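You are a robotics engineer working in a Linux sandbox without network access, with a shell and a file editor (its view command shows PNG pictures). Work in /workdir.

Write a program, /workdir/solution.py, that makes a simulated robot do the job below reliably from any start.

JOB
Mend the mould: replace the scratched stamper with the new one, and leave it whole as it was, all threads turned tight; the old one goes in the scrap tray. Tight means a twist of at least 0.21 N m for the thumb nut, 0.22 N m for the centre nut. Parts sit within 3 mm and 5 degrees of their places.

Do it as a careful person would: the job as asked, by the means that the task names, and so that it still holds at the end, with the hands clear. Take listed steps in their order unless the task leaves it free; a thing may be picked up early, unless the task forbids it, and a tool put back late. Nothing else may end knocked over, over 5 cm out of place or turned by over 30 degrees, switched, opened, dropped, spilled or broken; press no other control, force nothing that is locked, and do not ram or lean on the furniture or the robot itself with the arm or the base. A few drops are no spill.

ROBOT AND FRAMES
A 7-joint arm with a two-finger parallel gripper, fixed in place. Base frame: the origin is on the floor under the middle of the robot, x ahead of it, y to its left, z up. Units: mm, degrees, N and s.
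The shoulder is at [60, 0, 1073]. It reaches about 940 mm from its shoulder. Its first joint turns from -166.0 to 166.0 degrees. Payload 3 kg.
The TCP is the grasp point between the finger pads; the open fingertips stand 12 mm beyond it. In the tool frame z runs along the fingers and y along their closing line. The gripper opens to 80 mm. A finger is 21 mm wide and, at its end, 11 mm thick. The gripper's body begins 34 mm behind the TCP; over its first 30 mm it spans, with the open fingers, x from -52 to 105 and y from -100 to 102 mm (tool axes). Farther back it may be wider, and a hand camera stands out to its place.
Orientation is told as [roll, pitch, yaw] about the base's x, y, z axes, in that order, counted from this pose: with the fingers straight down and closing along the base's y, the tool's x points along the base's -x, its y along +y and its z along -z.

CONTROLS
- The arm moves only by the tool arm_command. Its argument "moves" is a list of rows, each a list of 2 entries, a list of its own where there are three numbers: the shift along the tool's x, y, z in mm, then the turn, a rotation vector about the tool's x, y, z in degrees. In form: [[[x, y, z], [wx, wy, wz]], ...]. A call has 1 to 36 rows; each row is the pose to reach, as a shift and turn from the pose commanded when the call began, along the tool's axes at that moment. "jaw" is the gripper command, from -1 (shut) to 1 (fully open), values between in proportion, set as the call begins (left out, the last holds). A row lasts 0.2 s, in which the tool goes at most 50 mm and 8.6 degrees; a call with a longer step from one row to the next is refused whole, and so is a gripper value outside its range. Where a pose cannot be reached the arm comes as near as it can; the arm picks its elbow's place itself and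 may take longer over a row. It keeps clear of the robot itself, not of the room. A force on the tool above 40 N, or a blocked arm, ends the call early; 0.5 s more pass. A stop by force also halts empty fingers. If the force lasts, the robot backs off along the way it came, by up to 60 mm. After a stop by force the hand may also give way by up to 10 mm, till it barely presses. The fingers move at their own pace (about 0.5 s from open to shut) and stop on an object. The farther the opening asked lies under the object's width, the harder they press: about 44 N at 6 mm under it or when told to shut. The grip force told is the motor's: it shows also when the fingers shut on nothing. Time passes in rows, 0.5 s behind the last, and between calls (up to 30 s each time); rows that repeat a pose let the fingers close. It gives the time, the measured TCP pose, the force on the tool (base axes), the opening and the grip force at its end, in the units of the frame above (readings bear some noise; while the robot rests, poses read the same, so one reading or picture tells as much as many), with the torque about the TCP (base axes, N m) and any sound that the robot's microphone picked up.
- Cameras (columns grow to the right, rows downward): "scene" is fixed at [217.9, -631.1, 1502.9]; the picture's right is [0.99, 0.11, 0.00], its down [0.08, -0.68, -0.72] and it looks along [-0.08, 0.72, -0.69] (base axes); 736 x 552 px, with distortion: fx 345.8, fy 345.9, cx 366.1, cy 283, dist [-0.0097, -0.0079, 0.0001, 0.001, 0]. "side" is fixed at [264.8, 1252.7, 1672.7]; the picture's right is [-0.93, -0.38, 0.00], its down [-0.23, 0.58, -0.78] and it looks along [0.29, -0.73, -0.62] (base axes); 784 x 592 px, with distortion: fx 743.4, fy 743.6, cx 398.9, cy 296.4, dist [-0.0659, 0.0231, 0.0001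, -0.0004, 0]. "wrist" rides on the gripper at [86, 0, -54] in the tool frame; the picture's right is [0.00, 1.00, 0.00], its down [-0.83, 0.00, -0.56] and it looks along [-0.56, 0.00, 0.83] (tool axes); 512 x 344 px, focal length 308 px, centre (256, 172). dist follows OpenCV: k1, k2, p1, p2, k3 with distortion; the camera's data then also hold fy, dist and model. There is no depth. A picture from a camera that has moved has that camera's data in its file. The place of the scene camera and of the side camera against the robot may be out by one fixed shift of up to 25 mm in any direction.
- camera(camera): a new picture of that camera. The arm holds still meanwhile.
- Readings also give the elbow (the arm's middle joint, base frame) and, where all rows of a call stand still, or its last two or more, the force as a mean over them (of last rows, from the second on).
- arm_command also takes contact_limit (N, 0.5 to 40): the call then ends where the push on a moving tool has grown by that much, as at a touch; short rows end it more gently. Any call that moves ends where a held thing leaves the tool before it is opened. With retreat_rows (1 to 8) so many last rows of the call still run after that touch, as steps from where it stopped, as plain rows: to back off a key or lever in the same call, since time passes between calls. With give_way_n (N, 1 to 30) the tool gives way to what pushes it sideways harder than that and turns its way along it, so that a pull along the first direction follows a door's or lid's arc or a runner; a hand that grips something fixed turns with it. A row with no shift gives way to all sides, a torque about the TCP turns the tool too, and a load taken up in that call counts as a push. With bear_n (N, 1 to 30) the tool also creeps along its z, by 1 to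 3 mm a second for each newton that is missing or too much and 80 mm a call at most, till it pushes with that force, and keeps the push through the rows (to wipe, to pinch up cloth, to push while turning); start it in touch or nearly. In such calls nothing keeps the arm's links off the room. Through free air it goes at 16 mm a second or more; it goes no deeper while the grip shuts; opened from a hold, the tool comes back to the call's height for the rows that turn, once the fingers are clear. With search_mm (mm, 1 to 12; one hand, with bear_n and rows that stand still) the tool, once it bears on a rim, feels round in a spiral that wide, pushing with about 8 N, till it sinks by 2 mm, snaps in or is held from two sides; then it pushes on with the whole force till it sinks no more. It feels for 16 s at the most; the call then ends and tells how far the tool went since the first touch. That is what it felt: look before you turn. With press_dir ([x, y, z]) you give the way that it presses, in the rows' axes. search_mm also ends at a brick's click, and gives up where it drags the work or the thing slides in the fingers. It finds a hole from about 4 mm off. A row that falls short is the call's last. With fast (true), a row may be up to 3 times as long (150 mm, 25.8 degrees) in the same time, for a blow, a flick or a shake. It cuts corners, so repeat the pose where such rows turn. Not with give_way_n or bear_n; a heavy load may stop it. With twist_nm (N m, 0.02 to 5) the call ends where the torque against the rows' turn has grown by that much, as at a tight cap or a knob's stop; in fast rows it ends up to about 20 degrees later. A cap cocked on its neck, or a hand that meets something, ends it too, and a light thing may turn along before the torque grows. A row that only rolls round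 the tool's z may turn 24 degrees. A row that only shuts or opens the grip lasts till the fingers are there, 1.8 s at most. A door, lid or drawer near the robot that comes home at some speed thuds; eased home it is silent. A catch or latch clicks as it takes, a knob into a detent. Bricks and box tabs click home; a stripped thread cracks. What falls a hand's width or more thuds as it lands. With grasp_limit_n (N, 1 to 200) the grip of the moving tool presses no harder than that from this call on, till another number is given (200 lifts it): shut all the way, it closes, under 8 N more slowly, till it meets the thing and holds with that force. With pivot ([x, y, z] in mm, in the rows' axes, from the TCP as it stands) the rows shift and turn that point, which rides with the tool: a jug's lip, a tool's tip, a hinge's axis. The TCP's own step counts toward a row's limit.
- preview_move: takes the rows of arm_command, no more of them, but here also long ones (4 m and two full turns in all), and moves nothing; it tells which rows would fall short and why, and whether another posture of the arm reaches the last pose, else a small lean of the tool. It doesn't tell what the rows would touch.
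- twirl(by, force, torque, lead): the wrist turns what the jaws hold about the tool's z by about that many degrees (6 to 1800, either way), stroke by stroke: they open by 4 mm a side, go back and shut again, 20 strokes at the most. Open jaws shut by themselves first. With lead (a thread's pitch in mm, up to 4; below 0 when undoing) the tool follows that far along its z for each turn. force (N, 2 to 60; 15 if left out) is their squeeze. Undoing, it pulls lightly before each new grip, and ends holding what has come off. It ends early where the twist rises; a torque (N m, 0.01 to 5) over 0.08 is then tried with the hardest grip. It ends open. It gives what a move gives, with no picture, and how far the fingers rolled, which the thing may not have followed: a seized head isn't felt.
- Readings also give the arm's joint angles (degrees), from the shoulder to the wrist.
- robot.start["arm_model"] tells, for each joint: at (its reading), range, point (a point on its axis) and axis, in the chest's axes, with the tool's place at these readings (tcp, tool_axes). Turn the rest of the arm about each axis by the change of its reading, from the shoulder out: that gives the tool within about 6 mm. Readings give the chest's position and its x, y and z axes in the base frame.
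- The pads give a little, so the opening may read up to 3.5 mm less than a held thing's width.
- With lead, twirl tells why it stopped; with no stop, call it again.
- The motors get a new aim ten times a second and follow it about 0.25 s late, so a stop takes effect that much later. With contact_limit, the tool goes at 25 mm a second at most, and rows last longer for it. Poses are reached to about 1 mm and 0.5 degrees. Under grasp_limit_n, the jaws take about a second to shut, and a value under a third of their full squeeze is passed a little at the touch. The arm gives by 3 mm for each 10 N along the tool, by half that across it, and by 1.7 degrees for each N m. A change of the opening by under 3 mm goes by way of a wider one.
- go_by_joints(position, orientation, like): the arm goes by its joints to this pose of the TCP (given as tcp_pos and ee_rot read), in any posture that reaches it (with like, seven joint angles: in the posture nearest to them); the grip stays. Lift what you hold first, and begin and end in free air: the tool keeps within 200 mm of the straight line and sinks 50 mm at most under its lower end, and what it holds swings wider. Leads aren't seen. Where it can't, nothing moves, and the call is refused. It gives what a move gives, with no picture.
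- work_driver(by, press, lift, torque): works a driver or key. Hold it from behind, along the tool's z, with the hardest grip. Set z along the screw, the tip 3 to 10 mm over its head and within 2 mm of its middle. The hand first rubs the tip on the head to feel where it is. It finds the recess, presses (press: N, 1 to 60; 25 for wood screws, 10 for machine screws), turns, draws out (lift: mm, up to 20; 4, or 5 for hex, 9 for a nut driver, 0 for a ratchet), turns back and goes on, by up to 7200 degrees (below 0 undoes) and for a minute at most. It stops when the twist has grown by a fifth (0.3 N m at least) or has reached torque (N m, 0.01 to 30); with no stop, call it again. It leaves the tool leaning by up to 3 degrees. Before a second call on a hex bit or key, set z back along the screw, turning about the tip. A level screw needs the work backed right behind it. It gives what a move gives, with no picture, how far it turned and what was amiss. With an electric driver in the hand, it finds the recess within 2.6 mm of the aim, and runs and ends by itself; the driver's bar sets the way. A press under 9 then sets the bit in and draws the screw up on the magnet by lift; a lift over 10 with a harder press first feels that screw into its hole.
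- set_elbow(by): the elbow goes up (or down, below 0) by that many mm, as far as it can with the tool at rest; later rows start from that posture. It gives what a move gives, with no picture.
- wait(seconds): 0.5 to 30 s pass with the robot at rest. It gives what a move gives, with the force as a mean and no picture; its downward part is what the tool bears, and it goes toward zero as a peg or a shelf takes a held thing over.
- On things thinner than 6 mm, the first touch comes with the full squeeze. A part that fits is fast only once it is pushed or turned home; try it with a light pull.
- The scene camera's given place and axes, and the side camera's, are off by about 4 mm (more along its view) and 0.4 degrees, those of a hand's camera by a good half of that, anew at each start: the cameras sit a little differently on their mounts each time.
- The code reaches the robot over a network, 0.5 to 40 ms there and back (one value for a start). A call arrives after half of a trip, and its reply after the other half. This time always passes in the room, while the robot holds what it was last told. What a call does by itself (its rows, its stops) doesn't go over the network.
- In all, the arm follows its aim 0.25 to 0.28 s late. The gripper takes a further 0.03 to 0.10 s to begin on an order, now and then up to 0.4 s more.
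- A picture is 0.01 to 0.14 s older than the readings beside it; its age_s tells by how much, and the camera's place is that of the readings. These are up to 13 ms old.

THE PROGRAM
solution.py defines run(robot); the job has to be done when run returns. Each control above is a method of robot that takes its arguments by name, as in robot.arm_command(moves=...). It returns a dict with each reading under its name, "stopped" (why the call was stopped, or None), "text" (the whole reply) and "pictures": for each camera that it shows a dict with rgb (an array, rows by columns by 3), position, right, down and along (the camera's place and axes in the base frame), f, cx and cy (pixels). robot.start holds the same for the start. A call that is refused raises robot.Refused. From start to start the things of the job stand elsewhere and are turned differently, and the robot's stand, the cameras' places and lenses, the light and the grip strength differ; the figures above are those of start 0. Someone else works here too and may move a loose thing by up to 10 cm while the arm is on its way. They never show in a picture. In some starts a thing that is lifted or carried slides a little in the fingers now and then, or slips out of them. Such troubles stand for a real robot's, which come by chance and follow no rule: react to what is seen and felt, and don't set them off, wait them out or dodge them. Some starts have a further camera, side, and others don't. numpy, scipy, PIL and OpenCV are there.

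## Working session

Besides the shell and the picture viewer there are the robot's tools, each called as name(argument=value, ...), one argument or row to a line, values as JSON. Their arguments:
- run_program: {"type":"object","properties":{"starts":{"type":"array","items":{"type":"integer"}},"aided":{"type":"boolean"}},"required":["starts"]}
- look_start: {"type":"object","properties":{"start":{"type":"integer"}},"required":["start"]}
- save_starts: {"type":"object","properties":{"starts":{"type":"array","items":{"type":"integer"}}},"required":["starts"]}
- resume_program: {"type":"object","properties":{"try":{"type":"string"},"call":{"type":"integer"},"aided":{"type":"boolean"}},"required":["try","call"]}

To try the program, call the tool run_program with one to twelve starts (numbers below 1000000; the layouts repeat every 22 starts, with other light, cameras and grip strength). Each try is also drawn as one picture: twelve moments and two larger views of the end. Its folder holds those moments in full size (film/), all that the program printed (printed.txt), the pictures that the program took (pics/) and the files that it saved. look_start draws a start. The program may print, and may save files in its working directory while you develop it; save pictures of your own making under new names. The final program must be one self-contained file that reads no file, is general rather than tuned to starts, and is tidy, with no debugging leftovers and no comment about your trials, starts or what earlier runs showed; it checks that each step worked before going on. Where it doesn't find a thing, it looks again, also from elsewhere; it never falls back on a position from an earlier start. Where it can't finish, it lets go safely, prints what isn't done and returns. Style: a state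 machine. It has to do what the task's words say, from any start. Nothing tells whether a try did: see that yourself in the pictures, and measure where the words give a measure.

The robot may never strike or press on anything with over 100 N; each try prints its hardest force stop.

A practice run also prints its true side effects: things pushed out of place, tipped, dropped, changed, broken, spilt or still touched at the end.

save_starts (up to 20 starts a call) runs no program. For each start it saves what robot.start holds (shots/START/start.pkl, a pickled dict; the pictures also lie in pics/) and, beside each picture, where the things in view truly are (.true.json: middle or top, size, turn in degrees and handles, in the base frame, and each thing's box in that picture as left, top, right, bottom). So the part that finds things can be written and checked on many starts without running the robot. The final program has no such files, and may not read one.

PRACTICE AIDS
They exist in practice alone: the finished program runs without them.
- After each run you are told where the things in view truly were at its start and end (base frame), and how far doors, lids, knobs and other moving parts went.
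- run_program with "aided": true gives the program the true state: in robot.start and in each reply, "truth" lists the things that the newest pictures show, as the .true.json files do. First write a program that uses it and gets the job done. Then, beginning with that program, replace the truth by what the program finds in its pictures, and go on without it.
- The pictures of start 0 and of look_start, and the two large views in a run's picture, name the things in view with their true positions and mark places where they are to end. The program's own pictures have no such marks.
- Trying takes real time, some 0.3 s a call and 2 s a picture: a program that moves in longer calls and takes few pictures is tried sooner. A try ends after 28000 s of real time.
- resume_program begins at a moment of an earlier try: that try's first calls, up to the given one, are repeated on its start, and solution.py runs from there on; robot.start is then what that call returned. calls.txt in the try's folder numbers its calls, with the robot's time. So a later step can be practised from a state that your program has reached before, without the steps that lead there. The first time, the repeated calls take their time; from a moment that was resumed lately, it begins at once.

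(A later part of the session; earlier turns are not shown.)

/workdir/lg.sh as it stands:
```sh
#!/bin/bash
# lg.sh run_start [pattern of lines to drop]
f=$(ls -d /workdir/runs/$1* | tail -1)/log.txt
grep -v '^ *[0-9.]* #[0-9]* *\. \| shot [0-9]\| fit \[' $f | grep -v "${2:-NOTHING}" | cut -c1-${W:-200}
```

```bash
cd /workdir && cat src/f_job.py && cat src/dev_hooks.py
```

```text
# ---------------------------------------------------------------- the job

class State(Enum):
    SURVEY = auto()
    UNSCREW_THUMB_NUTS = auto()
    LIFT_WASHERS = auto()
    LIFT_RING = auto()
    UNSCREW_CENTRE_NUT = auto()
    SCRAP_OLD_STAMPER = auto()
    FIT_NEW_STAMPER = auto()
    SCREW_ON_CENTRE_NUT = auto()
    FIT_RING = auto()
    FIT_WASHERS = auto()
    SCREW_ON_THUMB_NUTS = auto()
    TIGHTEN_THUMB_NUTS = auto()
    INSPECT = auto()
    DONE = auto()


MOST_TROUBLES = 25      # in one state


class Job:
    """Each state's method checks its own work and gives the next state.

    After a trouble the hand is freed and the state is entered again; it goes on with what is left.
    """

    def __init__(self, robot):
        self.site = Site(robot)
        self.arm = self.site.arm
        self.scout = Scout(self.site)
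        self.handler = Handler(self.site, self.scout)
        self.spanner = Spanner(self.site, self.handler)
        self.thumb_nuts, self.washers = [], []
        self.ring = self.centre_nut = self.old = self.new = None
        self.at_work = None

    def run(self):
        state, troubles = State.SURVEY, Counter()
        try:
            while state is not State.DONE:
                try:
                    state = getattr(self, state.name.lower())()
                except (Trouble, self.site.robot.Refused) as trouble:
                    print(f"{state.name}: {trouble}")
                    troubles[state] += 1
                    if troubles[state] > MOST_TROUBLES:
                        raise GiveUp(trouble) from trouble
                    self.free_hand()
            print("The mould is mended.")
        except GiveUp as reason:
            self.free_hand()
            print(f"Not done from {state.name} on: {reason}.")
            for part in self.site.parts:
                print(f"  The {part.name} is {part.stage.value}.")
        self.withdraw()

    def free_hand(self):
        """Notes where a lost part went, or lets a held one down; then opens the fingers and rises."""
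        site, arm = self.site, self.arm
        try:
            if site.load and arm.held_width:
                arm.feel(site.bench.level + 13.0, force=3.0, speed=15.0)
        except (Trouble, site.robot.Refused):
            pass
        if site.load:
            site.load.part.pos, site.load.part.rot = site.load_pose()
            site.load.part.lost = True
        elif self.at_work and self.at_work.stage is Stage.PARKED:
            self.at_work.stage = Stage.LOOSE
        site.load, arm.held_width = None, None
        try:
            arm.set_jaw(min(arm.width + SPARE, 80.0))
            arm.rise(arm.pos[2] + 35.0, speed=25.0, contact_limit=12.0)
        except (Trouble, site.robot.Refused):
            pass

    def withdraw(self):
        if self.site.bench:
            try:
                self.arm.rise(self.site.bench.face[2] + 150.0)
            except (Trouble, self.site.robot.Refused):
                print("The hand could not be drawn back further.")

    # ------------------------------------------------------------ steps shared by the states

    def on_own_stud(self, nut):
        return apart(nut.pos, nut.seat) < 3.0 and nut.pos[2] < nut.seat[2] + 11.0

    def take_off(self, part):
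        """Takes a part off the mould, or from where it fell, and lays it on the bench."""
        self.at_work = part
        for _ in range(5):
            if part.stage is Stage.LOOSE:
                self.scout.locate(part)
            if part.stage is Stage.PARKED:
                return
            if part.kind in (THUMB_NUT, CENTRE_NUT) and self.on_own_stud(part):
                self.spanner.unscrew(part)
                self.handler.park_load()
            else:
                self.handler.park(part)
        raise Trouble(f"the {part.name} does not lie flat")

    def put_on(self, part):
        """Puts a washer, the ring or the new stamper at its place."""
        self.at_work = part
        if part.stage is Stage.FITTED:
            return
        self.scout.locate(part)
        if norm(part.pos - part.seat) > 3.5 or not self.scout.is_seated(part):
            rots = [self.site.bench.rot] if part.kind is RING else turn_z(np.array(ANY_TURN))
            self.handler.fetch(part, part.seat, rots)
            self.handler.slip_on(part)
            if not self.scout.is_seated(part):
                raise Trouble(f"the {part.name} is not at its place")
        part.pos, part.rot, part.stage = part.seat, self.site.bench.rot, Stage.FITTED

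    def screw_on(self, nut):
        """Runs a nut down its stud till it is snug."""
        self.at_work = nut
        if nut.stage in (Stage.FITTED, Stage.TIGHT):
            return
        plan = self.spanner.plan(nut)
        if nut.stage is not Stage.MOUNTED:
            self.scout.locate(nut)
        if self.on_own_stud(nut):
            self.spanner.unscrew(nut)
        else:
            self.handler.fetch(nut, nut.seat, turn_z(np.array(ANY_TURN)), [plan.lean])
        self.spanner.run_down(nut, plan, self.spanner.start_thread(nut, plan))
        if not self.scout.is_seated(nut):
            raise Trouble(f"the {nut.name} binds before it is home")
        nut.pos, nut.stage = nut.seat, Stage.FITTED

    def tighten(self, nut):
        self.at_work = nut
        if nut.stage is not Stage.TIGHT:
            self.spanner.tighten(nut)
            nut.stage = Stage.TIGHT

    def is_scrapped(self):
        """Looks whether the old stamper lies flat inside the tray."""
        old, bench = self.old, self.site.bench
        self.scout.locate(old)
        return (bench.in_tray(old.pos) > STAMPER.radius and tilt_of(old.rot) < 3.0
                and old.pos[2] < bench.level + TRAY_FLOOR + STAMPER.height / 2 + 3.0)

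    # ------------------------------------------------------------ the states

    def survey(self):
        site = self.site
        site.bench, site.parts = None, []
        face, rot, views = self.scout.find_mould()
        site.bench = Bench(face, rot)

        def part(name, kind, stud=np.zeros(3)):
            seat = face + rot @ stud + SEATS[kind] * UP
            site.parts.append(Part(name, kind, seat, seat, rot))
            return site.parts[-1]

        self.thumb_nuts = [part(f"thumb nut {k + 1}", THUMB_NUT, stud) for k, stud in enumerate(STUDS)]
        self.washers = [part(f"washer {k + 1}", WASHER, stud) for k, stud in enumerate(STUDS)]
        self.ring, self.centre_nut = part("clamp ring", RING), part("centre nut", CENTRE_NUT)
        self.old = part("scratched stamper", STAMPER)
        place = self.scout.survey(views)
        self.new = part("new stamper", STAMPER)
        self.new.pos, self.new.stage = place, Stage.PARKED
        site.bench.add_fixtures(self.new)
        self.scout.locate(self.new)
        self.scout.find_tray()
        self.handler.ring_spot(self.ring)
        return State.UNSCREW_THUMB_NUTS

    def unscrew_thumb_nuts(self):
        for nut in self.thumb_nuts:
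            self.take_off(nut)
        return State.LIFT_WASHERS

    def lift_washers(self):
        for washer in self.washers:
            self.take_off(washer)
        return State.LIFT_RING

    def lift_ring(self):
        self.take_off(self.ring)
        self.handler.kept_free = []
        return State.UNSCREW_CENTRE_NUT

    def unscrew_centre_nut(self):
        self.take_off(self.centre_nut)
        return State.SCRAP_OLD_STAMPER

    def scrap_old_stamper(self):
        old, site = self.old, self.site
        self.at_work = old
        self.scout.find_tray()
        if old.stage is Stage.MOUNTED or not self.is_scrapped():
            goal = site.bench.tray[0] + (TRAY_FLOOR + STAMPER.height / 2) * UP
            self.handler.fetch(old, goal, turn_z(np.array(ANY_TURN)))
            site.travel(*self.handler.release_pose(goal))
            self.handler.measure_load()
            self.handler.set_down(*self.handler.release_pose(goal))
            old.pos, old.rot, old.flat = at_height(old.pos, goal[2]), np.eye(3), True
            self.scout.find_tray()
            if not self.is_scrapped():
                raise Trouble("the scratched stamper is not inside the tray")
        old.stage = Stage.SCRAPPED
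        return State.FIT_NEW_STAMPER

    def fit_new_stamper(self):
        self.put_on(self.new)
        return State.SCREW_ON_CENTRE_NUT

    def screw_on_centre_nut(self):
        self.screw_on(self.centre_nut)
        self.tighten(self.centre_nut)
        return State.FIT_RING

    def fit_ring(self):
        self.put_on(self.ring)
        return State.FIT_WASHERS

    def fit_washers(self):
        for washer in self.washers:
            self.put_on(washer)
        return State.SCREW_ON_THUMB_NUTS

    def screw_on_thumb_nuts(self):
        for nut in self.thumb_nuts:
            self.screw_on(nut)
        return State.TIGHTEN_THUMB_NUTS

    def tighten_thumb_nuts(self):
        for nut in self.thumb_nuts:
            self.tighten(nut)
        return State.INSPECT

    def inspect(self):
        bench = self.site.bench
        self.scout.find_tray()
        if not self.is_scrapped():
            self.old.stage = Stage.LOOSE
            return State.SCRAP_OLD_STAMPER
        view = self.site.look(bench.face, 330.0, lean=-10.0)
        if find_pose([view], WHOLE_MOULD, bench.face, bench.rot, (2, 2, 2), (0, 0, 1))[2] < WELL_SEEN:
            raise GiveUp("the mould does not look whole")
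        return State.DONE


def run(robot):
    Job(robot).run()

# ---- development hooks
import pickle, time, traceback, json, os
np.set_printoptions(precision=1,suppress=True,linewidth=220)
_LOG=open('log.txt','w'); _D={'t':0,'truth':[],'n':0,'shots':[],'depth':0}
def log(*a): print('%6.1f #%d'%(_D['t'],_D['n']),' '*_D['depth'],*a,file=_LOG,flush=True)
_SKIP=("stops so far",'time','tcp_pos','ee_rot','force:','ft_torque','gripper_width','finger_force','joint angles','elbow','chest','joints allow','mean force')
_NAMES={'thumb nut':('thumb nut',),'washer':('thick washer',),'centre nut':('centre nut',),'stamper':('stamper','scratched stamper'),'clamp ring':('clamp ring',)}
def _true(kind,pos):
    T=[t for t in _D['truth'] if t['name'] in _NAMES[kind.name]]
    if not T: return ''
    t=min(T,key=lambda t:norm(np.array(t['centre'])-pos)); return f"ERR {pos-np.array(t['centre'])-(.5*UP if kind is STAMPER else 0)} true tilt {t['tilt']} yaw {t['yaw']}"
class _Spy:
    def __init__(s,r): s._r=r; s.start=r.start; s.Refused=r.Refused; _D['truth']=r.start.get('truth',[])
    def __getattr__(s,name):
        def call(**kw):
            try: r=getattr(s._r,name)(**kw)
            except s.Refused as e: log('REFUSED',e); raise
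            _D['n']+=1; _D['t']=r.get('time',_D['t'])
            if name=='camera': _D['truth']=r.get('truth',[])
            else:
                extra=' / '.join(l for l in r['text'].split('\n') if l.strip() and not l.startswith(_SKIP))
                extra=extra.replace("the force on the tool changed by as much as was asked; the commanded pose now lies on the row's line, as far along as the tool got",'CONTACT').replace('; the commanded pose is now the measured one','')
                o={k:v for k,v in kw.items() if k not in('moves','press_dir')}
                log('.',len(kw.get('moves',[])),np.array(kw['moves'][-1]).ravel() if 'moves' in kw else name,o or '','->',r['tcp_pos'],r['ee_rot'],'F',r['force'],'T',r['ft_torque'],'w',r['gripper_width'],r['finger_force'],extra)
            return r
        return call
def _fmt(a):
    if isinstance(a,Part): return a.name
    if isinstance(a,(float,int,str,bool,Strokes,np.bool_)) or a is None: return str(round(a,2) if isinstance(a,float) else a)
    if isinstance(a,np.ndarray): return str(a) if a.shape==(3,) else ('yaw%.0f/%.0f'%(tool_yaw(a),tilt_of(a)) if a.shape==(3,3) else '..')
    if isinstance(a,(tuple,list)) and len(a)<4: return '('+' '.join(map(_fmt,a))+')'
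    return '_'
def _trace(cls,names,after=None):
    for name in names.split():
        def mk(f,name):
            def g(self,*a,**k):
                log('>',name,*map(_fmt,a)); _D['depth']+=1
                try: r=f(self,*a,**k)
                except Exception as e:
                    if not getattr(e,'seen',0): log('!!',name,type(e).__name__,e); e.seen=1
                    raise
                finally: _D['depth']-=1
                x=after(self,name,a,r) if after else ''
                if x or r is not None: log('<',name,_fmt(r),x or '')
                return r
            return g
        setattr(cls,name,mk(getattr(cls,name),name))
def _after(self,name,a,r):
    if name in('locate','examine'): p=a[0]; return f'{p.pos} tilt {np.degrees(np.arccos(min(1,p.rot[2,2]))):.1f} yaw {angle_of(p.rot[:,0]):.1f} flat {p.flat} {_true(p.kind,p.pos)}'
    if name=='is_seated': return _true(a[0].kind,a[0].seat)
    if name=='measure_load':
        L=self.site.load; p,R=self.site.load_pose(); return f'{L.part.name} in hand {L.pos} tilt {tilt_of(R):.1f} yaw {angle_of(R[:,0]):.1f} {_true(L.part.kind,p)}'
    if name=='find_mould': return f'eye {self.site.eye.offset} bench {self.site.eye.bench} yaw {angle_of(r[1][:,0]):.2f} '+_true(CENTRE_NUT,r[0]+21*UP)
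    if name=='find_tray': return str(self.site.bench.tray)
_trace(Scout,'find_mould survey find_tray locate examine is_seated is_bare guesses',_after)
_trace(Handler,'choose_grasp rough_grasp take lift measure_load set_down let_go choose_spot park_load park fetch hover feel_for_hole slip_on',_after)
_trace(Spanner,'plan unscrew comes_off start_thread run_down tighten')
_trace(Job,'free_hand '+' '.join(s.name.lower() for s in State if s is not State.DONE))
_fp=find_pose
def find_pose(views,shape,pos,rot,*a,**k):
    r=_fp(views,shape,pos,rot,*a,**k); log('fit',r[0]-pos,'tilt %.1f'%tilt_of(r[1]),'score %.2f'%r[2]); return r
_shoot=Eye.shoot
def _shoot2(self):
    v=_shoot(self); _D['shots'].append(dict(n=_D['n'],tag=str(_D['n']),p=v.hand[0],R=v.hand[1],w=v.hand[2],pic={k:x for k,x in v.picture.items() if k!='rgb'},truth=_D['truth'],eye=(self.offset,self.axes,self.bench)))
    pickle.dump(_D['shots'],open('meta.pkl','wb')); log('shot',len(_D['shots'])-1); return v
Eye.shoot=_shoot2
def _map(job):
    b=job.site.bench
    if not b: return
    h=job.site.relief().heights[b.fine.index(b.coarse.places)]-b.level
    im=np.zeros(h.shape+(3,),np.uint8); im[b.steepness>0]=60; im[b.top()]+=30; im[b.bare()]=(200,150,110); im[b.looks['red']]=(0,0,160); im[h>.5]=np.stack([np.clip(255-h,0,255),np.clip(120+h*2,0,255),np.clip(h*4,0,255)],-1)[h>.5]
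    for c,r in job.handler.kept_free: im[abs(apart(b.coarse.places,c)-r)<3]=255
    for r in WORK_RANGE+(797,): im[abs(apart(b.coarse.places,SHOULDER)-r)<2]=(0,255,255)
    cv2.imwrite(f"map{_D['n']}.png",im)
for _n in ('lift_ring','fit_new_stamper'):
    def _mk(f):
        def g(self): _map(self); return f(self)
        return g
    setattr(Job,_n,_mk(getattr(Job,_n)))
def run(robot):
    job=Job(_Spy(robot)); _D['job']=job
    try: DEV(job) if 'DEV' in globals() else job.run()
    except Exception: log(traceback.format_exc()); print(traceback.format_exc()[-900:])
    _map(job); log('cpu',time.process_time())
```

```bash
cd /workdir && sed -n 288,345p src/e_hand.py && cat src/c_vision.py
```

```text
LEANS = (0.0, 8.0, 14.0, 20.0, -10.0, -20.0, -30.0)
SPARE = 12.0            # how much wider than a part the fingers open
RING_HOLE_OFF = 20.0    # the ring is held this far from a hole, which the camera then sees
ANY_TURN = tuple(sorted(range(-180, 180, 15), key=abs))


def holds(kind, lean, angles=None):
    """The ways to hold a part, as poses of the tool in the part's frame."""
    sag = 12.0 * np.cos(np.radians(lean)) + 10.5 * abs(np.sin(np.radians(lean))) - 12.0
    height = (kind.grip_at + sag) * UP
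    if kind is not RING:
        return [(height, tool_rotation(yaw, lean)) for yaw in ANY_TURN]
    return [(RING_MIDDLE * direction(angle) + height, tool_rotation(angle - 90.0 * side, lean)) for side in (1, -1)
            for angle in angles or [hole - side * RING_HOLE_OFF for hole in STUD_ANGLES]]


def strain(pos, rot):
    """How awkward a pose is for the arm."""
    return abs(tool_roll(pos, rot) - 15.0) / 60.0 + max(0.0, apart(pos, SHOULDER) - 720.0) / 30.0


class Handler:
    """Picks parts up and puts them down."""

    def __init__(self, site, scout):
        self.site, self.scout, self.arm = site, scout, site.arm
        self.kept_free = []

    def can_release(self, relief, kind, hold, pos, rots):
        return any(relief.admits(pos + rot @ hold[0], rot @ hold[1], kind.width + SPARE) for rot in rots)

    def choose_grasp(self, part, goal, rots, leans=LEANS, angles=None):
        """A grasp of a part that also serves at a goal, with the part turned in one of some ways."""
        here, there = self.site.relief(), self.site.relief(part)
        for spare, lift in ((SPARE, 0.0), (SPARE, 1.5), (8.0, 1.5)):
            for lean in leans:
                options = [(part.pos + part.rot @ hold[0] + lift * UP, part.rot @ hold[1], hold)
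                           for hold in holds(part.kind, lean, angles)]
                for pos, rot, hold in sorted(options, key=lambda option: strain(*option[:2])):
                    if (here.admits(pos, rot, part.kind.width + spare)
                            and self.can_release(there, part.kind, hold, goal, rots)):
                        return pos, rot, part.kind.width + spare
        return None

    def rough_grasp(self, part):
        """Any grasp of a small part, however it lies; it is then let down as upright as can be."""
        relief, axis, options = self.site.relief(), part.rot[:, 2], []
        for yaw in np.r_[ANY_TURN, angle_of(axis), angle_of(-axis)]:
            for lean in LEANS + (-40.0,):
                rot = tool_rotation(yaw, lean)
                if abs(rot[:, 1] @ axis) < 0.12:
                    left = abs(np.degrees(np.arctan2(rot[:, 0] @ axis, -rot[:, 2] @ axis)))
                    options += [(max(left, 20.0) + 2.0 * lift + abs(aside), part.pos + lift * UP + aside * rot[:, 0], rot)
                                for lift in (2.0, 5.0, 8.0, 11.0) for aside in (0.0, -6.0, 6.0)]
        for spare in (SPARE, 7.0):
            for _, pos, rot in sorted(options, key=lambda option: option[0]):
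                if relief.admits(pos, rot, part.kind.width + spare):

# ---------------------------------------------------------------- seeing

@lru_cache(maxsize=None)
def hand_points(width, step=4.0):
    """Points on the lower side of the hand in the tool frame: (fingertips, the rest)."""
    def sheet(xs, ys, z, step):
        x, y = np.meshgrid(*[np.linspace(lo, hi, int((hi - lo) / step) + 2) for lo, hi in (xs, ys)])
        half = np.stack([x.ravel(), y.ravel(), np.full(x.size, z)], axis=1)
        return np.vstack([half, half * [1, -1, 1]])

    inner = width / 2
    tips = [sheet((-10.5, 10.5), (inner, inner + out), z, step) for out, z in ((11, 12), (13, 3), (14, -6))]
    rest = [sheet((-11, 11), (inner + 14, inner + out), z, 2 * step) for out, z in ((21, -14), (28, -24))]
    rest += [sheet(xs, (0, y), z, 2 * step) for xs, y, z in (
        ((-22, 22), 102, -34), ((-32, 32), 102, -60), ((-53, -22), 18, -42), ((66, 108), 22, -44),
        ((32, 66), 22, -60), ((-48, 48), 48, -105))]
    return np.vstack(tips), np.vstack(rest)


def ramp(value, start, end):
    return np.clip((value - start) / (end - start), 0.0, 1.0)


class View:
    """A picture with its camera, as maps of edges and of the parts' colours.

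    bench is the bench top's (brightness, warmth), against which colours are told; hand is the
    tool's (position, rotation, opening) for a picture from the wrist.
    """

    def __init__(self, picture, bench, pos=None, axes=None, hand=None):
        self.picture, self.hand = picture, hand
        self.pos = np.array(picture["position"], float) if pos is None else pos
        self.axes = np.array([picture[k] for k in ("right", "down", "along")]).T if axes is None else axes
        self.focus = np.array([picture["f"], picture.get("fy", picture["f"])])
        self.middle = np.array([picture["cx"], picture["cy"]]) - 0.5
        self.lens = np.r_[picture.get("dist", []), np.zeros(5)][:5]
        rgb = picture["rgb"].astype(np.float32)
        self.tone = cv2.GaussianBlur(np.sqrt(rgb), (0, 0), 0.7)
        self.clear = np.zeros(rgb.shape[:2], np.float32)
        self.clear[3:-3, 3:-3] = 1.0
        if hand:
            self.mask_fingers(*hand)
        red, green, blue = np.moveaxis(np.log(cv2.GaussianBlur(rgb, (0, 0), 1.0) + 2.0), 2, 0)
        self.light, self.warmth, self.green = np.exp(green), red - blue, green - (red + blue) / 2
        self.colours = self.sort_colours(self.light / bench[0], self.warmth - bench[1], self.green)
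        self.fields = {}

    def mask_fingers(self, pos, rot, width):
        outline = [(x, width / 2 + out, z) for x in (-9.0, 9.0)
                   for out, z in ((0, 11), (12, 11), (0, -10), (15, -6), (30, -24), (10, -34), (38, -34))]
        for side in (1, -1):
            pixels = self.project(pos + (np.array(outline) * [1, side, 1]) @ rot.T)
            hull = cv2.convexHull(np.round(pixels).astype(np.int32))
            cv2.fillConvexPoly(self.clear, hull, 0.0)
            cv2.polylines(self.clear, [hull], True, 0.0, 5)

    @staticmethod
    def sort_colours(light, warmth, green):
        plain = ramp(abs(green - 0.05), 0.16, 0.10)
        return {"bench": ramp(abs(warmth), 0.19, 0.11) * ramp(light, 0.42, 0.55) * ramp(light, 1.9, 1.6) * plain,
                "steel": ramp(warmth, 0.06, 0.16) * ramp(warmth, 0.72, 0.58) * ramp(light, 0.3, 0.42) * plain,
                "paper": ramp(warmth, 0.08, 0.16) * ramp(warmth, 0.5, 0.42) * ramp(light, 1.15, 1.3) * plain,
                "blue": ramp(warmth, -0.2, -0.36),
                "brass": ramp(warmth, 0.85, 1.15) * ramp(green, 0.1, 0.22) * ramp(green, 1.0, 0.8),
                "red": ramp(warmth, 0.7, 1.0) * ramp(green, -0.1, -0.22),
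                "black": ramp(light, 0.52, 0.36) * ramp(warmth, -0.45, -0.3) * ramp(warmth, 1.0, 0.7)}

    def project(self, points):
        local = (points - self.pos) @ self.axes
        ahead = local[..., 2:] > 0.35 * norm(local)[..., None]
        flat = np.where(ahead, local[..., :2] / np.maximum(local[..., 2:], 1e-3), 9.0)
        if self.lens.any():
            k1, k2, p1, p2, k3 = self.lens
            x, y = flat[..., 0], flat[..., 1]
            r2 = np.minimum(x * x + y * y, 2.5)
            scale = 1 + r2 * (k1 + r2 * (k2 + r2 * k3))
            flat = np.stack([x * scale + 2 * p1 * x * y + p2 * (r2 + 2 * x * x),
                             y * scale + 2 * p2 * x * y + p1 * (r2 + 2 * y * y)], axis=-1)
        return flat * self.focus + self.middle

    @staticmethod
    def read(image, pixels):
        """The nearest pixels' values; outside of the picture, those at its border."""
        rows = np.clip(pixels[..., 1] + 0.5, 0, image.shape[0] - 1).astype(np.intp)
        columns = np.clip(pixels[..., 0] + 0.5, 0, image.shape[1] - 1).astype(np.intp)
        return image[rows, columns]

    def colour_at(self, colour, points):
        """How much these places have a colour, and whether they are in the picture."""
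        pixels = self.project(points)
        seen = self.read(self.clear, pixels)
        return self.read(self.colours[colour], pixels) * seen, seen

    def edge_field(self, blur):
        """The edges' strength (0 to 1) and doubled direction as complex numbers."""
        if blur not in self.fields:
            dx, dy = (cv2.Sobel(self.tone, cv2.CV_32F, *order, scale=0.125) for order in ((1, 0), (0, 1)))
            xx, yy, xy = (dx * dx).sum(2), (dy * dy).sum(2), (dx * dy).sum(2)
            field = np.dstack([yy - xx, -2 * xy]) * (self.clear / (xx + yy + 0.05))[..., None]
            if blur:
                field = cv2.GaussianBlur(field, (0, 0), blur) * np.hypot(1.0, blur / 1.5)
            self.fields[blur] = field[..., 0] + 1j * field[..., 1]
        return self.fields[blur]

    def outline(self, shape, pos, rot, every=1):
        """A shape's edges at poses: pixels, directions as complex numbers, and weights.

        An edge against the background counts in full, one between two seen surfaces less.
        """
        points = shape.points[::every]
        eye = np.einsum("...i,...ij->...j", self.pos - pos, rot)
        face, wall = (eye @ side[::every].T > (points * side[::every]).sum(1) for side in (shape.faces, shape.walls))
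        weight = np.where(face & wall, 0.35, face | wall)
        pixels, beside = (self.project(pos[..., None, :] + p @ np.swapaxes(rot, -1, -2))
                          for p in (points, points + 0.1 * shape.tangents[::every]))
        along = (beside - pixels) @ [1.0, 1j] + 1e-9
        return pixels, along / abs(along), weight

    def match(self, shape, pos, rot, blur=0.0):
        """How well a shape at poses agrees with the picture: (edges, colours, share in view)."""
        pixels, along, weight = self.outline(shape, pos, rot, every=3)
        seen = (weight * self.read(self.clear, pixels)).sum(-1)
        edges = (weight * (self.read(self.edge_field(blur), pixels) * np.conj(along) ** 2).real).sum(-1)
        colours = 0.0
        for colour, spots in shape.spots:
            values, spots_seen = self.colour_at(colour, pos[..., None, :] + spots @ np.swapaxes(rot, -1, -2))
            colours = colours + values.sum(-1) / np.maximum(spots_seen.sum(-1), 1.0) / len(shape.spots)
        return edges / np.maximum(seen, 1.0), colours, seen / weight.sum(-1)

    def nearest_edges(self, pixels, normals, reach):
        """The way from pixels along normals to the edge near each, and whether there is one."""
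        ticks = np.arange(-reach - 1.0, reach + 1.01, 0.25)
        samples = pixels[:, None] + ticks[:, None] * normals[:, None]
        profile = np.stack([map_coordinates(self.tone[..., k], [samples[..., 1], samples[..., 0]], order=1)
                            for k in range(3)], axis=-1)
        slope, ticks = norm(profile[:, 4:] - profile[:, :-4]), ticks[2:-2]
        peaks = np.zeros_like(slope)
        peaks[:, 1:-1] = slope[:, 1:-1] * (slope[:, 1:-1] >= np.maximum(slope[:, 2:], slope[:, :-2]))
        best = np.argmax(peaks * np.exp(-(ticks / reach) ** 2), axis=1)
        strength = peaks[np.arange(len(best)), best]
        share = np.clip(slope - 0.7 * strength[:, None], 0.0, None) * (abs(ticks - ticks[best, None]) < 1.1)
        offset = (share * ticks).sum(1) / (share.sum(1) + 1e-9)
        clear = self.read(self.clear, samples[:, 0]) * self.read(self.clear, samples[:, -1])
        return offset, ramp(strength, 0.15, 0.45) * clear


def agreement(views, shape, pos, rot, blur=0.0, needs=0.6):
    """From 0 to 1, how well a shape at poses fits the pictures; needs is the share to be in view."""
    total = shown = 0.0
    for view in views:
        edges, colours, seen = view.match(shape, pos, rot, blur)
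        seen = np.minimum(seen / needs, 1.0)
        total = total + seen * (0.35 * edges + 0.25 * colours + 0.4 * edges * colours)
        shown = shown + seen
    return total / np.maximum(shown, 0.5 + 0.5 * len(views))


def peaks(places, scores, count, gap, least):
    """The places, this far apart, with the highest scores, and these scores."""
    found = []
    while len(found) < count and len(scores) and scores.max() > least:
        found.append((places[scores.argmax()], scores.max()))
        scores = np.where(apart(places, found[-1][0]) <= gap, least, scores)
    return found


def best_places(views, shape, places, count, gap, blur):
    """The places, this far apart, where an upright shape fits best, with their agreement."""
    tinted = sum(view.colour_at(shape.spots[0][0], places[:, None] + shape.spots[0][1][::4])[0].mean(1)
                 for view in views)
    places = places[np.argsort(-tinted)[:min(15000, np.count_nonzero(tinted > 0.2))]]
    if not len(places):
        return []
    scores = np.concatenate([agreement(views, shape, places[first:first + 1500], np.eye(3), blur)
                             for first in range(0, len(places), 1500)])
    return peaks(places, scores, count, gap, 0.15)


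def search_pose(views, shape, pos, rot, shift, tilt, needs=0.6, count=600):
    """Looks round a pose for the one that fits best, by drawing ever closer guesses.

    shift (x, y, z) and tilt (about the shape's x, y, z) are how far off the pose may be.
    """
    rng = np.random.default_rng(0)
    spread = np.r_[shift, tilt].astype(float)
    guesses = rng.uniform(-1.0, 1.0, (3 * count, 6)) * spread * rng.uniform(0.3, 1.0, (3 * count, 1))
    guesses[0] = 0.0
    for blur in (4.0, 4.0, 3.0, 3.0, 2.0, 2.0, 2.0, 1.0, 1.0, 1.0):
        scores = agreement(views, shape, pos + guesses[:, :3], rot @ turn(guesses[:, 3:]), blur, needs)
        best = guesses[np.argsort(-scores)[:count // 15]]
        steps = best[rng.integers(len(best), size=count)] - best[rng.integers(len(best), size=count)]
        steps = steps * rng.uniform(0.1, 0.9, (count, 1)) + rng.normal(0.0, 0.12 * blur, (count, 6))
        guesses = np.clip(np.vstack([best, best[rng.integers(len(best), size=count)] + steps]), -spread, spread)
    return pos + best[0, :3], rot @ turn(best[0, 3:])


def fit_edges(views, shape, poses, spread, reaches=(3.0, 2.0, 1.5, 1.5)):
    """Finds the numbers x for which a shape's edges lie on those in the pictures.

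    poses(x) gives the shape's pose for each view; spread is how far each number may be from 0.
    """
    def outlines(x):
        return [view.outline(shape, *pose) for view, pose in zip(views, poses(x * spread))]

    x = np.zeros(len(spread))
    for reach in reaches:
        lines = outlines(x)
        normals = [np.stack([-along.imag, along.real], axis=1) for _, along, _ in lines]
        found = [view.nearest_edges(line[0], normal, reach) for view, line, normal in zip(views, lines, normals)]
        offset = np.concatenate([f[0] for f in found])
        weight = np.concatenate([f[1] * line[2] ** 2 for f, line in zip(found, lines)])
        slopes = np.stack([np.concatenate([((moved[0] - line[0]) * normal).sum(1) for moved, line, normal
                                           in zip(outlines(x + 1e-3 * unit), lines, normals)]) / 1e-3
                           for unit in np.eye(len(x))], axis=1)
        step = np.zeros(len(x))
        for scale in reach * np.array([1.0, 0.6, 0.4, 0.3, 0.3]):
            robust = weight / (1.0 + ((offset - slopes @ step) / scale) ** 2)
            step = np.linalg.solve(slopes.T @ (robust[:, None] * slopes) + np.eye(len(x)),
                                   slopes.T @ (robust * offset) - x)
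        x = x + step
    return x * spread


def fit_pose(views, shape, pos, rot, shift, tilt):
    """Refines a pose that is right to a few pixels; shift and tilt as for search_pose."""
    x = fit_edges(views, shape, lambda x: [(pos + x[:3], rot @ turn(x[3:]))] * len(views),
                  np.r_[shift, tilt] + 1e-3)
    return pos + x[:3], rot @ turn(x[3:])


def find_pose(views, shape, pos, rot, shift, tilt, needs=0.6):
    """The pose of a shape near a guess, and its agreement with the pictures."""
    pos, rot = search_pose(views, shape, pos, rot, shift, tilt, needs)
    pos, rot = fit_pose(views, shape, pos, rot, np.minimum(shift, 5.0), np.minimum(tilt, 5.0))
    return pos, rot, float(agreement(views, shape, pos, rot, 0.0, needs))


def mould_guesses(views):
    """The places within reach that look most like the mould's face, the best first."""
    places = grid(at_height(SHOULDER, 0.0), 900.0, 12.0).reshape(-1, 3)
    places = places[abs(apart(places, SHOULDER) - 620.0) < 280.0]
    places = np.vstack([places + z * UP for z in np.arange(SHOULDER[2] - 460.0, SHOULDER[2] - 120.0, 20.0)])
    found = [guess for view in views for guess in best_places([view], MOULD_FROM_AFAR, places, 2, 150.0, 2.0)]
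    found = [search_pose(views, MOULD_FROM_AFAR, pos, np.eye(3), (60, 60, 50), (0, 0, 0), count=150)[0]
             for pos, _ in found] + [pos for pos, _ in found]
    scores = [sum(agreement([view], MOULD_FROM_AFAR, pos, np.eye(3), 2.0) ** 2 for view in views) for pos in found]
    guesses = []
    for k in np.argsort(scores)[::-1]:
        if scores[k] > 0.1 and all(apart(found[k], other) > 120.0 for other in guesses):
            guesses.append(found[k])
    return guesses


class Eye:
    """The wrist camera, whose seat on the hand is measured against the mould."""

    def __init__(self, robot, arm):
        self.robot, self.arm = robot, arm
        self.bench = (120.0, -0.11)
        picture = robot.start["pictures"].get("wrist") or robot.camera(camera="wrist")["pictures"]["wrist"]
        start = View(picture, self.bench)
        self.offset = arm.rot.T @ (start.pos - arm.pos)
        self.axes = Rotation.from_matrix(arm.rot.T @ start.axes).as_matrix()

    def view(self, picture, hand):
        pos, rot, _ = hand
        return View(picture, self.bench, pos + rot @ self.offset, rot @ self.axes, hand)

    def again(self, views):
        return [self.view(view.picture, view.hand) for view in views]

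    def shoot(self):
        picture = self.robot.camera(camera="wrist")["pictures"]["wrist"]
        return self.view(picture, (self.arm.pos, self.arm.rot, self.arm.width))

    def learn_bench(self, view, places):
        """Takes the bench's colour from places of which most are bare."""
        pixels = view.project(places)[view.colour_at("bench", places)[1] > 0]
        light, warmth = view.read(view.light, pixels), view.read(view.warmth, pixels)
        alike = (abs(warmth - self.bench[1]) < 0.25) & (abs(np.log(light / self.bench[0])) < 0.6)
        if alike.sum() > 10:
            self.bench = (float(np.median(light[alike])), float(np.median(warmth[alike])))

    def aim(self, target, rot, distance):
        """Where the TCP has to be for a target to lie in the middle over the fingers."""
        ray = self.axes @ [0.0, np.sin(np.radians(-7.0)), np.cos(np.radians(-7.0))]
        return target - rot @ (distance * ray + self.offset)

    def calibrate(self, views, pos, rot):
        """Fits the camera's seat and the mould's pose together, and gives the latter."""
        starts = [find_pose([view], WHOLE_MOULD, pos, rot, (14, 14, 10), (1, 1, 2))[:2] for view in views]

        def poses(x):
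            """The mould's pose as each view's uncorrected camera would see it."""
            found = []
            for view, error in zip(views, x[10:].reshape(-1, 6)):
                shift = view.hand[1] @ x[:3] + error[:3]
                back = turn(view.hand[1] @ x[3:6] + error[3:]).T
                found.append((view.pos + back @ (pos + x[6:9] - view.pos - shift), back @ turn_z(x[9]) @ rot))
            return found

        def misfit(x):
            return np.concatenate([x / spread] + [np.r_[(p - p0) / 0.5, turn_vector(r0.T @ r) / 0.5]
                                                  for (p, r), (p0, r0) in zip(poses(x), starts)])

        spread = np.r_[[3.0] * 3, [0.5] * 3, [10.0] * 3, 3.0, ([0.4] * 3 + [0.12] * 3) * len(views)]
        rough = least_squares(misfit, np.zeros(len(spread)), loss="soft_l1", max_nfev=15).x
        rough[10:] = 0.0
        x = rough + fit_edges(views, WHOLE_MOULD, lambda x: poses(rough + x), spread)
        self.offset, self.axes = self.offset + x[:3], turn(x[3:6]) @ self.axes
        return pos + x[6:9], turn_z(x[9]) @ rot
```

```bash
cd /workdir && ./lg.sh 019_start4 | awk '/> fit_washers/{f=1} f' | head -90
```

```text
 852.4 #484  > fit_washers
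 852.4 #484   > locate washer 1
 855.3 #486   < locate None [659.3 291.9 744.3] tilt 0.0 yaw 0.0 flat True ERR [1.3 0.9 0.3] true tilt 0 yaw -30.0
 855.3 #486   > fetch washer 1 [622.3 399.4 795.3] ..
 855.3 #486    > choose_grasp washer 1 [622.3 399.4 795.3] .. _
 855.3 #486    > park washer 1
 855.3 #486     > choose_spot washer 1
 855.3 #486     < choose_spot [658.3 291.5 740.3] 
 855.3 #486     > choose_grasp washer 1 [658.3 291.5 744.3] ..
 855.3 #486     > rough_grasp washer 1
 855.3 #486     !! park Trouble the washer 1 lies where the fingers cannot get at it
 855.3 #486  > free_hand
 859.2 #488  > fit_washers
 859.2 #488   > locate washer 1
 859.9 #490   < locate None [657.7 291.8 744.3] tilt 0.0 yaw 0.0 flat True ERR [-0.3  0.8  0.3] true tilt 0 yaw -30.0
 859.9 #490   > fetch washer 1 [622.3 399.4 795.3] ..
 859.9 #490    > choose_grasp washer 1 [622.3 399.4 795.3] .. _
 859.9 #490    > park washer 1
 859.9 #490     > choose_spot washer 1
 859.9 #490     < choose_spot [658.3 291.5 740.3] 
 859.9 #490     > choose_grasp washer 1 [658.3 291.5 744.3] ..
 859.9 #490     > rough_grasp washer 1
 859.9 #490     < rough_grasp ([651.9 293.3 755.3] yaw-15/0 36.0) 
 859.9 #490     > take washer 1 [651.9 293.3 755.3] yaw-15/0 36.0
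 867.5 #494      > lift washer 1
 869.6 #495       > measure_load
 869.6 #496       < measure_load _ washer 1 in hand [-6.7  0.1 11. ] tilt 0.0 yaw 0.0 ERR [0.3 0.7 1.2] true tilt 0 yaw -30.0
 869.6 #496     > park_load None
 869.6 #496      > choose_spot washer 1
 869.6 #496      < choose_spot [658.3 291.5 740.3] 
 870.7 #497      > measure_load
 870.7 #498      < measure_load _ washer 1 in hand [-6.6  0.1 11. ] tilt 0.0 yaw 0.0 ERR [0.1 0.5 0.4] true tilt 0 yaw -30.0
 870.7 #498      > is_bare _ [658.3 291.5 740.3] 20.0
 870.7 #498      < is_bare True 
 870.7 #498      > set_down [651.9 293.1 755.2] yaw-15/0
 875.3 #500       > let_go
 878.1 #502    > locate washer 1
 880.3 #504    < locate None [657.1 291.8 744.3] tilt 0.0 yaw 0.0 flat True ERR [-0.9 -0.2  0.3] true tilt 0 yaw -30.0
 880.3 #504    > choose_grasp washer 1 [622.3 399.4 795.3] .. _
 880.3 #504    > park washer 1
 880.3 #504     > choose_spot washer 1
 880.3 #504     < choose_spot [658.3 291.5 740.3] 
 880.3 #504     > choose_grasp washer 1 [658.3 291.5 744.3] ..
 880.3 #504     > rough_grasp washer 1
 880.3 #504     < rough_grasp ([651.3 293.3 755.3] yaw-15/0 36.0) 
 880.3 #504     > take washer 1 [651.3 293.3 755.3] yaw-15/0 36.0
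 886.4 #507      > lift washer 1
 888.5 #508       > measure_load
 888.5 #509       < measure_load _ washer 1 in hand [-7.   0.1 10.9] tilt 0.0 yaw 0.0 ERR [ 0.1 -0.4  0.1] true tilt 1 yaw -30.0
 888.5 #509     > park_load None
 888.5 #509      > choose_spot washer 1
 888.5 #509      < choose_spot [658.3 291.5 740.3] 
 889.6 #510      > measure_load
 889.6 #511      < measure_load _ washer 1 in hand [-6.9  0.1 10.9] tilt 0.0 yaw 0.0 ERR [1.2 0.5 1.1] true tilt 1 yaw -30.0
 889.6 #511      > is_bare _ [658.3 291.5 740.3] 20.0
 889.6 #511      < is_bare True 
 889.6 #511      > set_down [651.6 293.2 755.1] yaw-15/0
 894.1 #513       > let_go
 896.9 #515    > locate washer 1
 899.8 #518    < locate None [659.  292.2 744.3] tilt 0.0 yaw 0.0 flat True ERR [1.  1.2 0.3] true tilt 0 yaw -30.0
 899.8 #518    > choose_grasp washer 1 [622.3 399.4 795.3] .. _
 899.8 #518    > park washer 1
 899.8 #518     > choose_spot washer 1
 899.8 #518     < choose_spot [658.3 291.5 740.3] 
 899.8 #518     > choose_grasp washer 1 [658.3 291.5 744.3] ..
 899.8 #518     > rough_grasp washer 1
 899.8 #518     !! park Trouble the washer 1 lies where the fingers cannot get at it
 899.8 #518  > free_hand
 903.7 #520  > fit_washers
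 903.7 #520   > locate washer 1
 904.4 #522   < locate None [657.4 291.5 744.3] tilt 0.0 yaw 0.0 flat True ERR [-0.6  0.5  0.3] true tilt 0 yaw -30.0
 904.4 #522   > fetch washer 1 [622.3 399.4 795.3] ..
 904.4 #522    > choose_grasp washer 1 [622.3 399.4 795.3] .. _
 904.4 #522    > park washer 1
 904.4 #522     > choose_spot washer 1
 904.4 #522     < choose_spot [658.3 291.5 740.3] 
 904.4 #522     > choose_grasp washer 1 [658.3 291.5 744.3] ..
 904.4 #522     > rough_grasp washer 1
 904.4 #522     < rough_grasp ([651.6 293.1 755.3] yaw-15/0 36.0) 
 904.4 #522     > take washer 1 [651.6 293.1 755.3] yaw-15/0 36.0
 912.0 #526      > lift washer 1
 914.2 #527       > measure_load
 914.2 #528       < measure_load _ washer 1 in hand [-7.7  0.  10.8] tilt 0.0 yaw 0.0 ERR [0.9 0.1 1.2] true tilt 0 yaw -30.0
 914.2 #528     > park_load None
 914.2 #528      > choose_spot washer 1
 914.2 #528      < choose_spot [658.3 291.5 740.3] 
 915.2 #529      > measure_load
 915.2 #530      < measure_load _ washer 1 in hand [-7.5  0.1 10.7] tilt 0.0 yaw 0.0 ERR [ 0.2 -0.4  0.3] true tilt 0 yaw -30.0
 915.2 #530      > is_bare _ [658.3 291.5 740.3] 20.0
 915.2 #530      < is_bare True 
```

```bash
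cd /workdir && ls runs/019_start4* | head -30; ./lg.sh 019_start4 | grep -n "choose_spot\|find_tray\|find_mould\|> take \|> set_down" | head -60
```

```text
calls.txt
film
film.png
log.txt
map1221.png
map268.png
map363.png
meta.pkl
pics
printed.txt
solution.py
2:   0.0 #0   > find_mould
3:  26.9 #16   < find_mould ([518.3 399.5 780.3] yaw-0/0 _) eye [ 87.2  -0.6 -56.3] bench (101.56958770751953, -0.1570291519165039) yaw -0.05 ERR [ 0.3 -0.5  0.3] true tilt 0 yaw -90.0
8:  59.0 #28   > find_tray
9:  61.8 #30   < find_tray None (array([720.3, 135.5, 740.3]), 90.0, array([234., 226.]))
10:  61.8 #30   > choose_spot clamp ring
11:  61.8 #30   < choose_spot [470.3 671.5 740.3] 
29: 155.8 #84    > choose_spot thumb nut 1
30: 155.8 #84    < choose_spot [554.3 211.5 740.3] 
35: 164.8 #87    > set_down [554.5 211.1 753.8] yaw-50/0
50: 260.2 #144    > choose_spot thumb nut 2
51: 260.2 #144    < choose_spot [386.3 523.5 740.3] 
56: 264.7 #146    > set_down [386.2 523.8 753.4] yaw-245/0
71: 363.5 #203    > choose_spot thumb nut 3
72: 363.5 #203    < choose_spot [550.3  27.5 740.3] 
77: 373.0 #206    > set_down [550.3  27.2 754.4] yaw-63/0
82: 380.3 #210    > choose_spot washer 1
83: 380.3 #210    < choose_spot [658.3 291.5 740.3] 
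87: 380.3 #210    > take washer 1 [622.3 399.4 806.3] yaw0/0 36.0
92: 390.6 #216     > choose_spot washer 1
93: 390.6 #216     < choose_spot [658.3 291.5 740.3] 
98: 393.4 #218     > set_down [658.  290.9 761.5] yaw60/0
107: 406.0 #228    > choose_spot washer 1
108: 406.0 #228    < choose_spot [658.3 291.5 740.3] 
112: 406.0 #228    > take washer 1 [651.1 293.8 755.3] yaw-15/0 36.0
117: 413.8 #234     > choose_spot washer 1
118: 413.8 #234     < choose_spot [658.3 291.5 740.3] 
123: 414.8 #236     > set_down [652.1 293.1 755.2] yaw-15/0
126: 422.3 #240    > choose_spot washer 2
127: 422.3 #240    < choose_spot [378.3 475.5 740.3] 
130: 422.3 #240    > take washer 2 [466.4 489.6 804.8] yaw60/0 36.0
135: 432.4 #247     > choose_spot washer 2
136: 432.4 #247     < choose_spot [378.3 475.5 740.3] 
141: 435.6 #249     > choose_spot washer 2
142: 435.6 #249     < choose_spot [566.3 155.5 740.3] 
147: 440.7 #252     > set_down [565.5 154.7 754. ] yaw45/0
150: 448.3 #256    > choose_spot washer 3
151: 448.3 #256    < choose_spot [490.3 -12.5 740.3] 
154: 448.3 #256    > take washer 3 [466.2 309.5 804.8] yaw45/0 36.0
159: 456.5 #262     > choose_spot washer 3
160: 456.5 #262     < choose_spot [490.3 -12.5 740.3] 
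165: 460.5 #264     > set_down [489.9 -12.7 754.2] yaw15/0
170: 467.9 #268    > choose_spot clamp ring
171: 467.9 #268    < choose_spot [470.3 671.5 740.3] 
176: 473.5 #271    > take clamp ring [500.6 500.4 794.8] yaw10/0 41.05
183: 487.4 #279     > set_down [370.1 653.2 753. ] yaw-260/0
200: 586.3 #337    > choose_spot centre nut
201: 586.3 #337    < choose_spot [590.3 -40.5 740.3] 
206: 596.0 #340    > set_down [590.2 -41.3 753.3] yaw-89/0
210: 603.5 #344   > find_tray
211: 608.0 #347   < find_tray None (array([719.3, 132.5, 740.3]), 90.0, array([236., 224.]))
215: 608.0 #347    > take scratched stamper [518.3 399.5 794.8] yaw60/0 44.0
221: 622.3 #355   > set_down [719.4 132.5 758.3] yaw30/0
223: 629.1 #359   > find_tray
224: 631.7 #361   < find_tray None (array([719.3, 134.5, 740.3]), 90.0, array([234., 222.]))
234: 636.4 #365    > take new stamper [431.7 128.7 754.8] yaw30/0 44.0
256: 674.7 #381    > take centre nut [590.8 -40.5 753.8] yaw15/0 50.0
281: 798.1 #452    > take clamp ring [370.5 651.7 753.8] yaw-260/0 41.05
312: 855.3 #486     > choose_spot washer 1
313: 855.3 #486     < choose_spot [658.3 291.5 740.3] 
324: 859.9 #490     > choose_spot washer 1
```

View /workdir/runs/019_start4/map363.png

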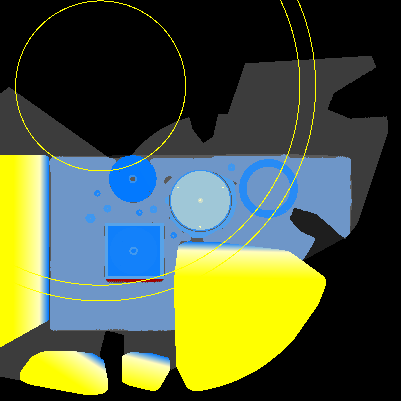

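```bash
cd /workdir && ./lg.sh 019_start4 | sed -n 78,126p
```

```text
 377.4 #208     > let_go
 380.3 #210  < unscrew_thumb_nuts _ 
 380.3 #210  > lift_washers
 380.3 #210   > park washer 1
 380.3 #210    > choose_spot washer 1
 380.3 #210    < choose_spot [658.3 291.5 740.3] 
 380.3 #210    > choose_grasp washer 1 [658.3 291.5 744.3] ..
 380.3 #210    > rough_grasp washer 1
 380.3 #210    < rough_grasp ([622.3 399.4 806.3] yaw0/0 36.0) 
 380.3 #210    > take washer 1 [622.3 399.4 806.3] yaw0/0 36.0
 388.4 #214     > lift washer 1
 390.6 #215      > measure_load
 390.6 #216      < measure_load _ washer 1 in hand [-0.8  0.1 10.3] tilt 0.0 yaw -0.0 ERR [ 1.  -0.5  0.4] true tilt 0 yaw -90.0
 390.6 #216    > park_load None
 390.6 #216     > choose_spot washer 1
 390.6 #216     < choose_spot [658.3 291.5 740.3] 
 393.4 #217     > measure_load
 393.4 #218     < measure_load _ washer 1 in hand [-0.6  0.1 10.2] tilt 0.0 yaw 59.9 ERR [0.2 0.4 0.5] true tilt 0 yaw -30.0
 393.4 #218     > is_bare _ [658.3 291.5 740.3] 20.0
 393.4 #218     < is_bare True 
 393.4 #218     > set_down [658.  290.9 761.5] yaw60/0
 396.7 #220      > let_go
 399.6 #222   > locate washer 1
 401.7 #224    > guesses washer 1 _
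 401.7 #224    < guesses ([655.3 293.  744.3] [649.3 293.  744.3] [583.3 296.  795.3]) 
 401.7 #224    > examine washer 1 [655.3 293.  744.3] 25.98
 406.0 #228    < examine True [656.9 292.3 744.3] tilt 0.0 yaw 0.0 flat True ERR [-0.1 -0.7  0.3] true tilt 0 yaw -30.0
 406.0 #228   < locate None [656.9 292.3 744.3] tilt 0.0 yaw 0.0 flat True ERR [-0.1 -0.7  0.3] true tilt 0 yaw -30.0
 406.0 #228   > park washer 1
 406.0 #228    > choose_spot washer 1
 406.0 #228    < choose_spot [658.3 291.5 740.3] 
 406.0 #228    > choose_grasp washer 1 [658.3 291.5 744.3] ..
 406.0 #228    > rough_grasp washer 1
 406.0 #228    < rough_grasp ([651.1 293.8 755.3] yaw-15/0 36.0) 
 406.0 #228    > take washer 1 [651.1 293.8 755.3] yaw-15/0 36.0
 411.7 #232     > lift washer 1
 413.8 #233      > measure_load
 413.8 #234      < measure_load _ washer 1 in hand [-6.5  0.1 11. ] tilt 0.0 yaw 0.0 ERR [1.4 0.3 0.2] true tilt 0 yaw -30.0
 413.8 #234    > park_load None
 413.8 #234     > choose_spot washer 1
 413.8 #234     < choose_spot [658.3 291.5 740.3] 
 414.8 #235     > measure_load
 414.8 #236     < measure_load _ washer 1 in hand [-6.4  0.1 10.9] tilt 0.0 yaw 0.0 ERR [ 1.2 -0.5  0.3] true tilt 0 yaw -30.0
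 414.8 #236     > is_bare _ [658.3 291.5 740.3] 20.0
 414.8 #236     < is_bare True 
 414.8 #236     > set_down [652.1 293.1 755.2] yaw-15/0
 419.4 #238      > let_go
 422.3 #240   > park washer 2
 422.3 #240    > choose_spot washer 2
```

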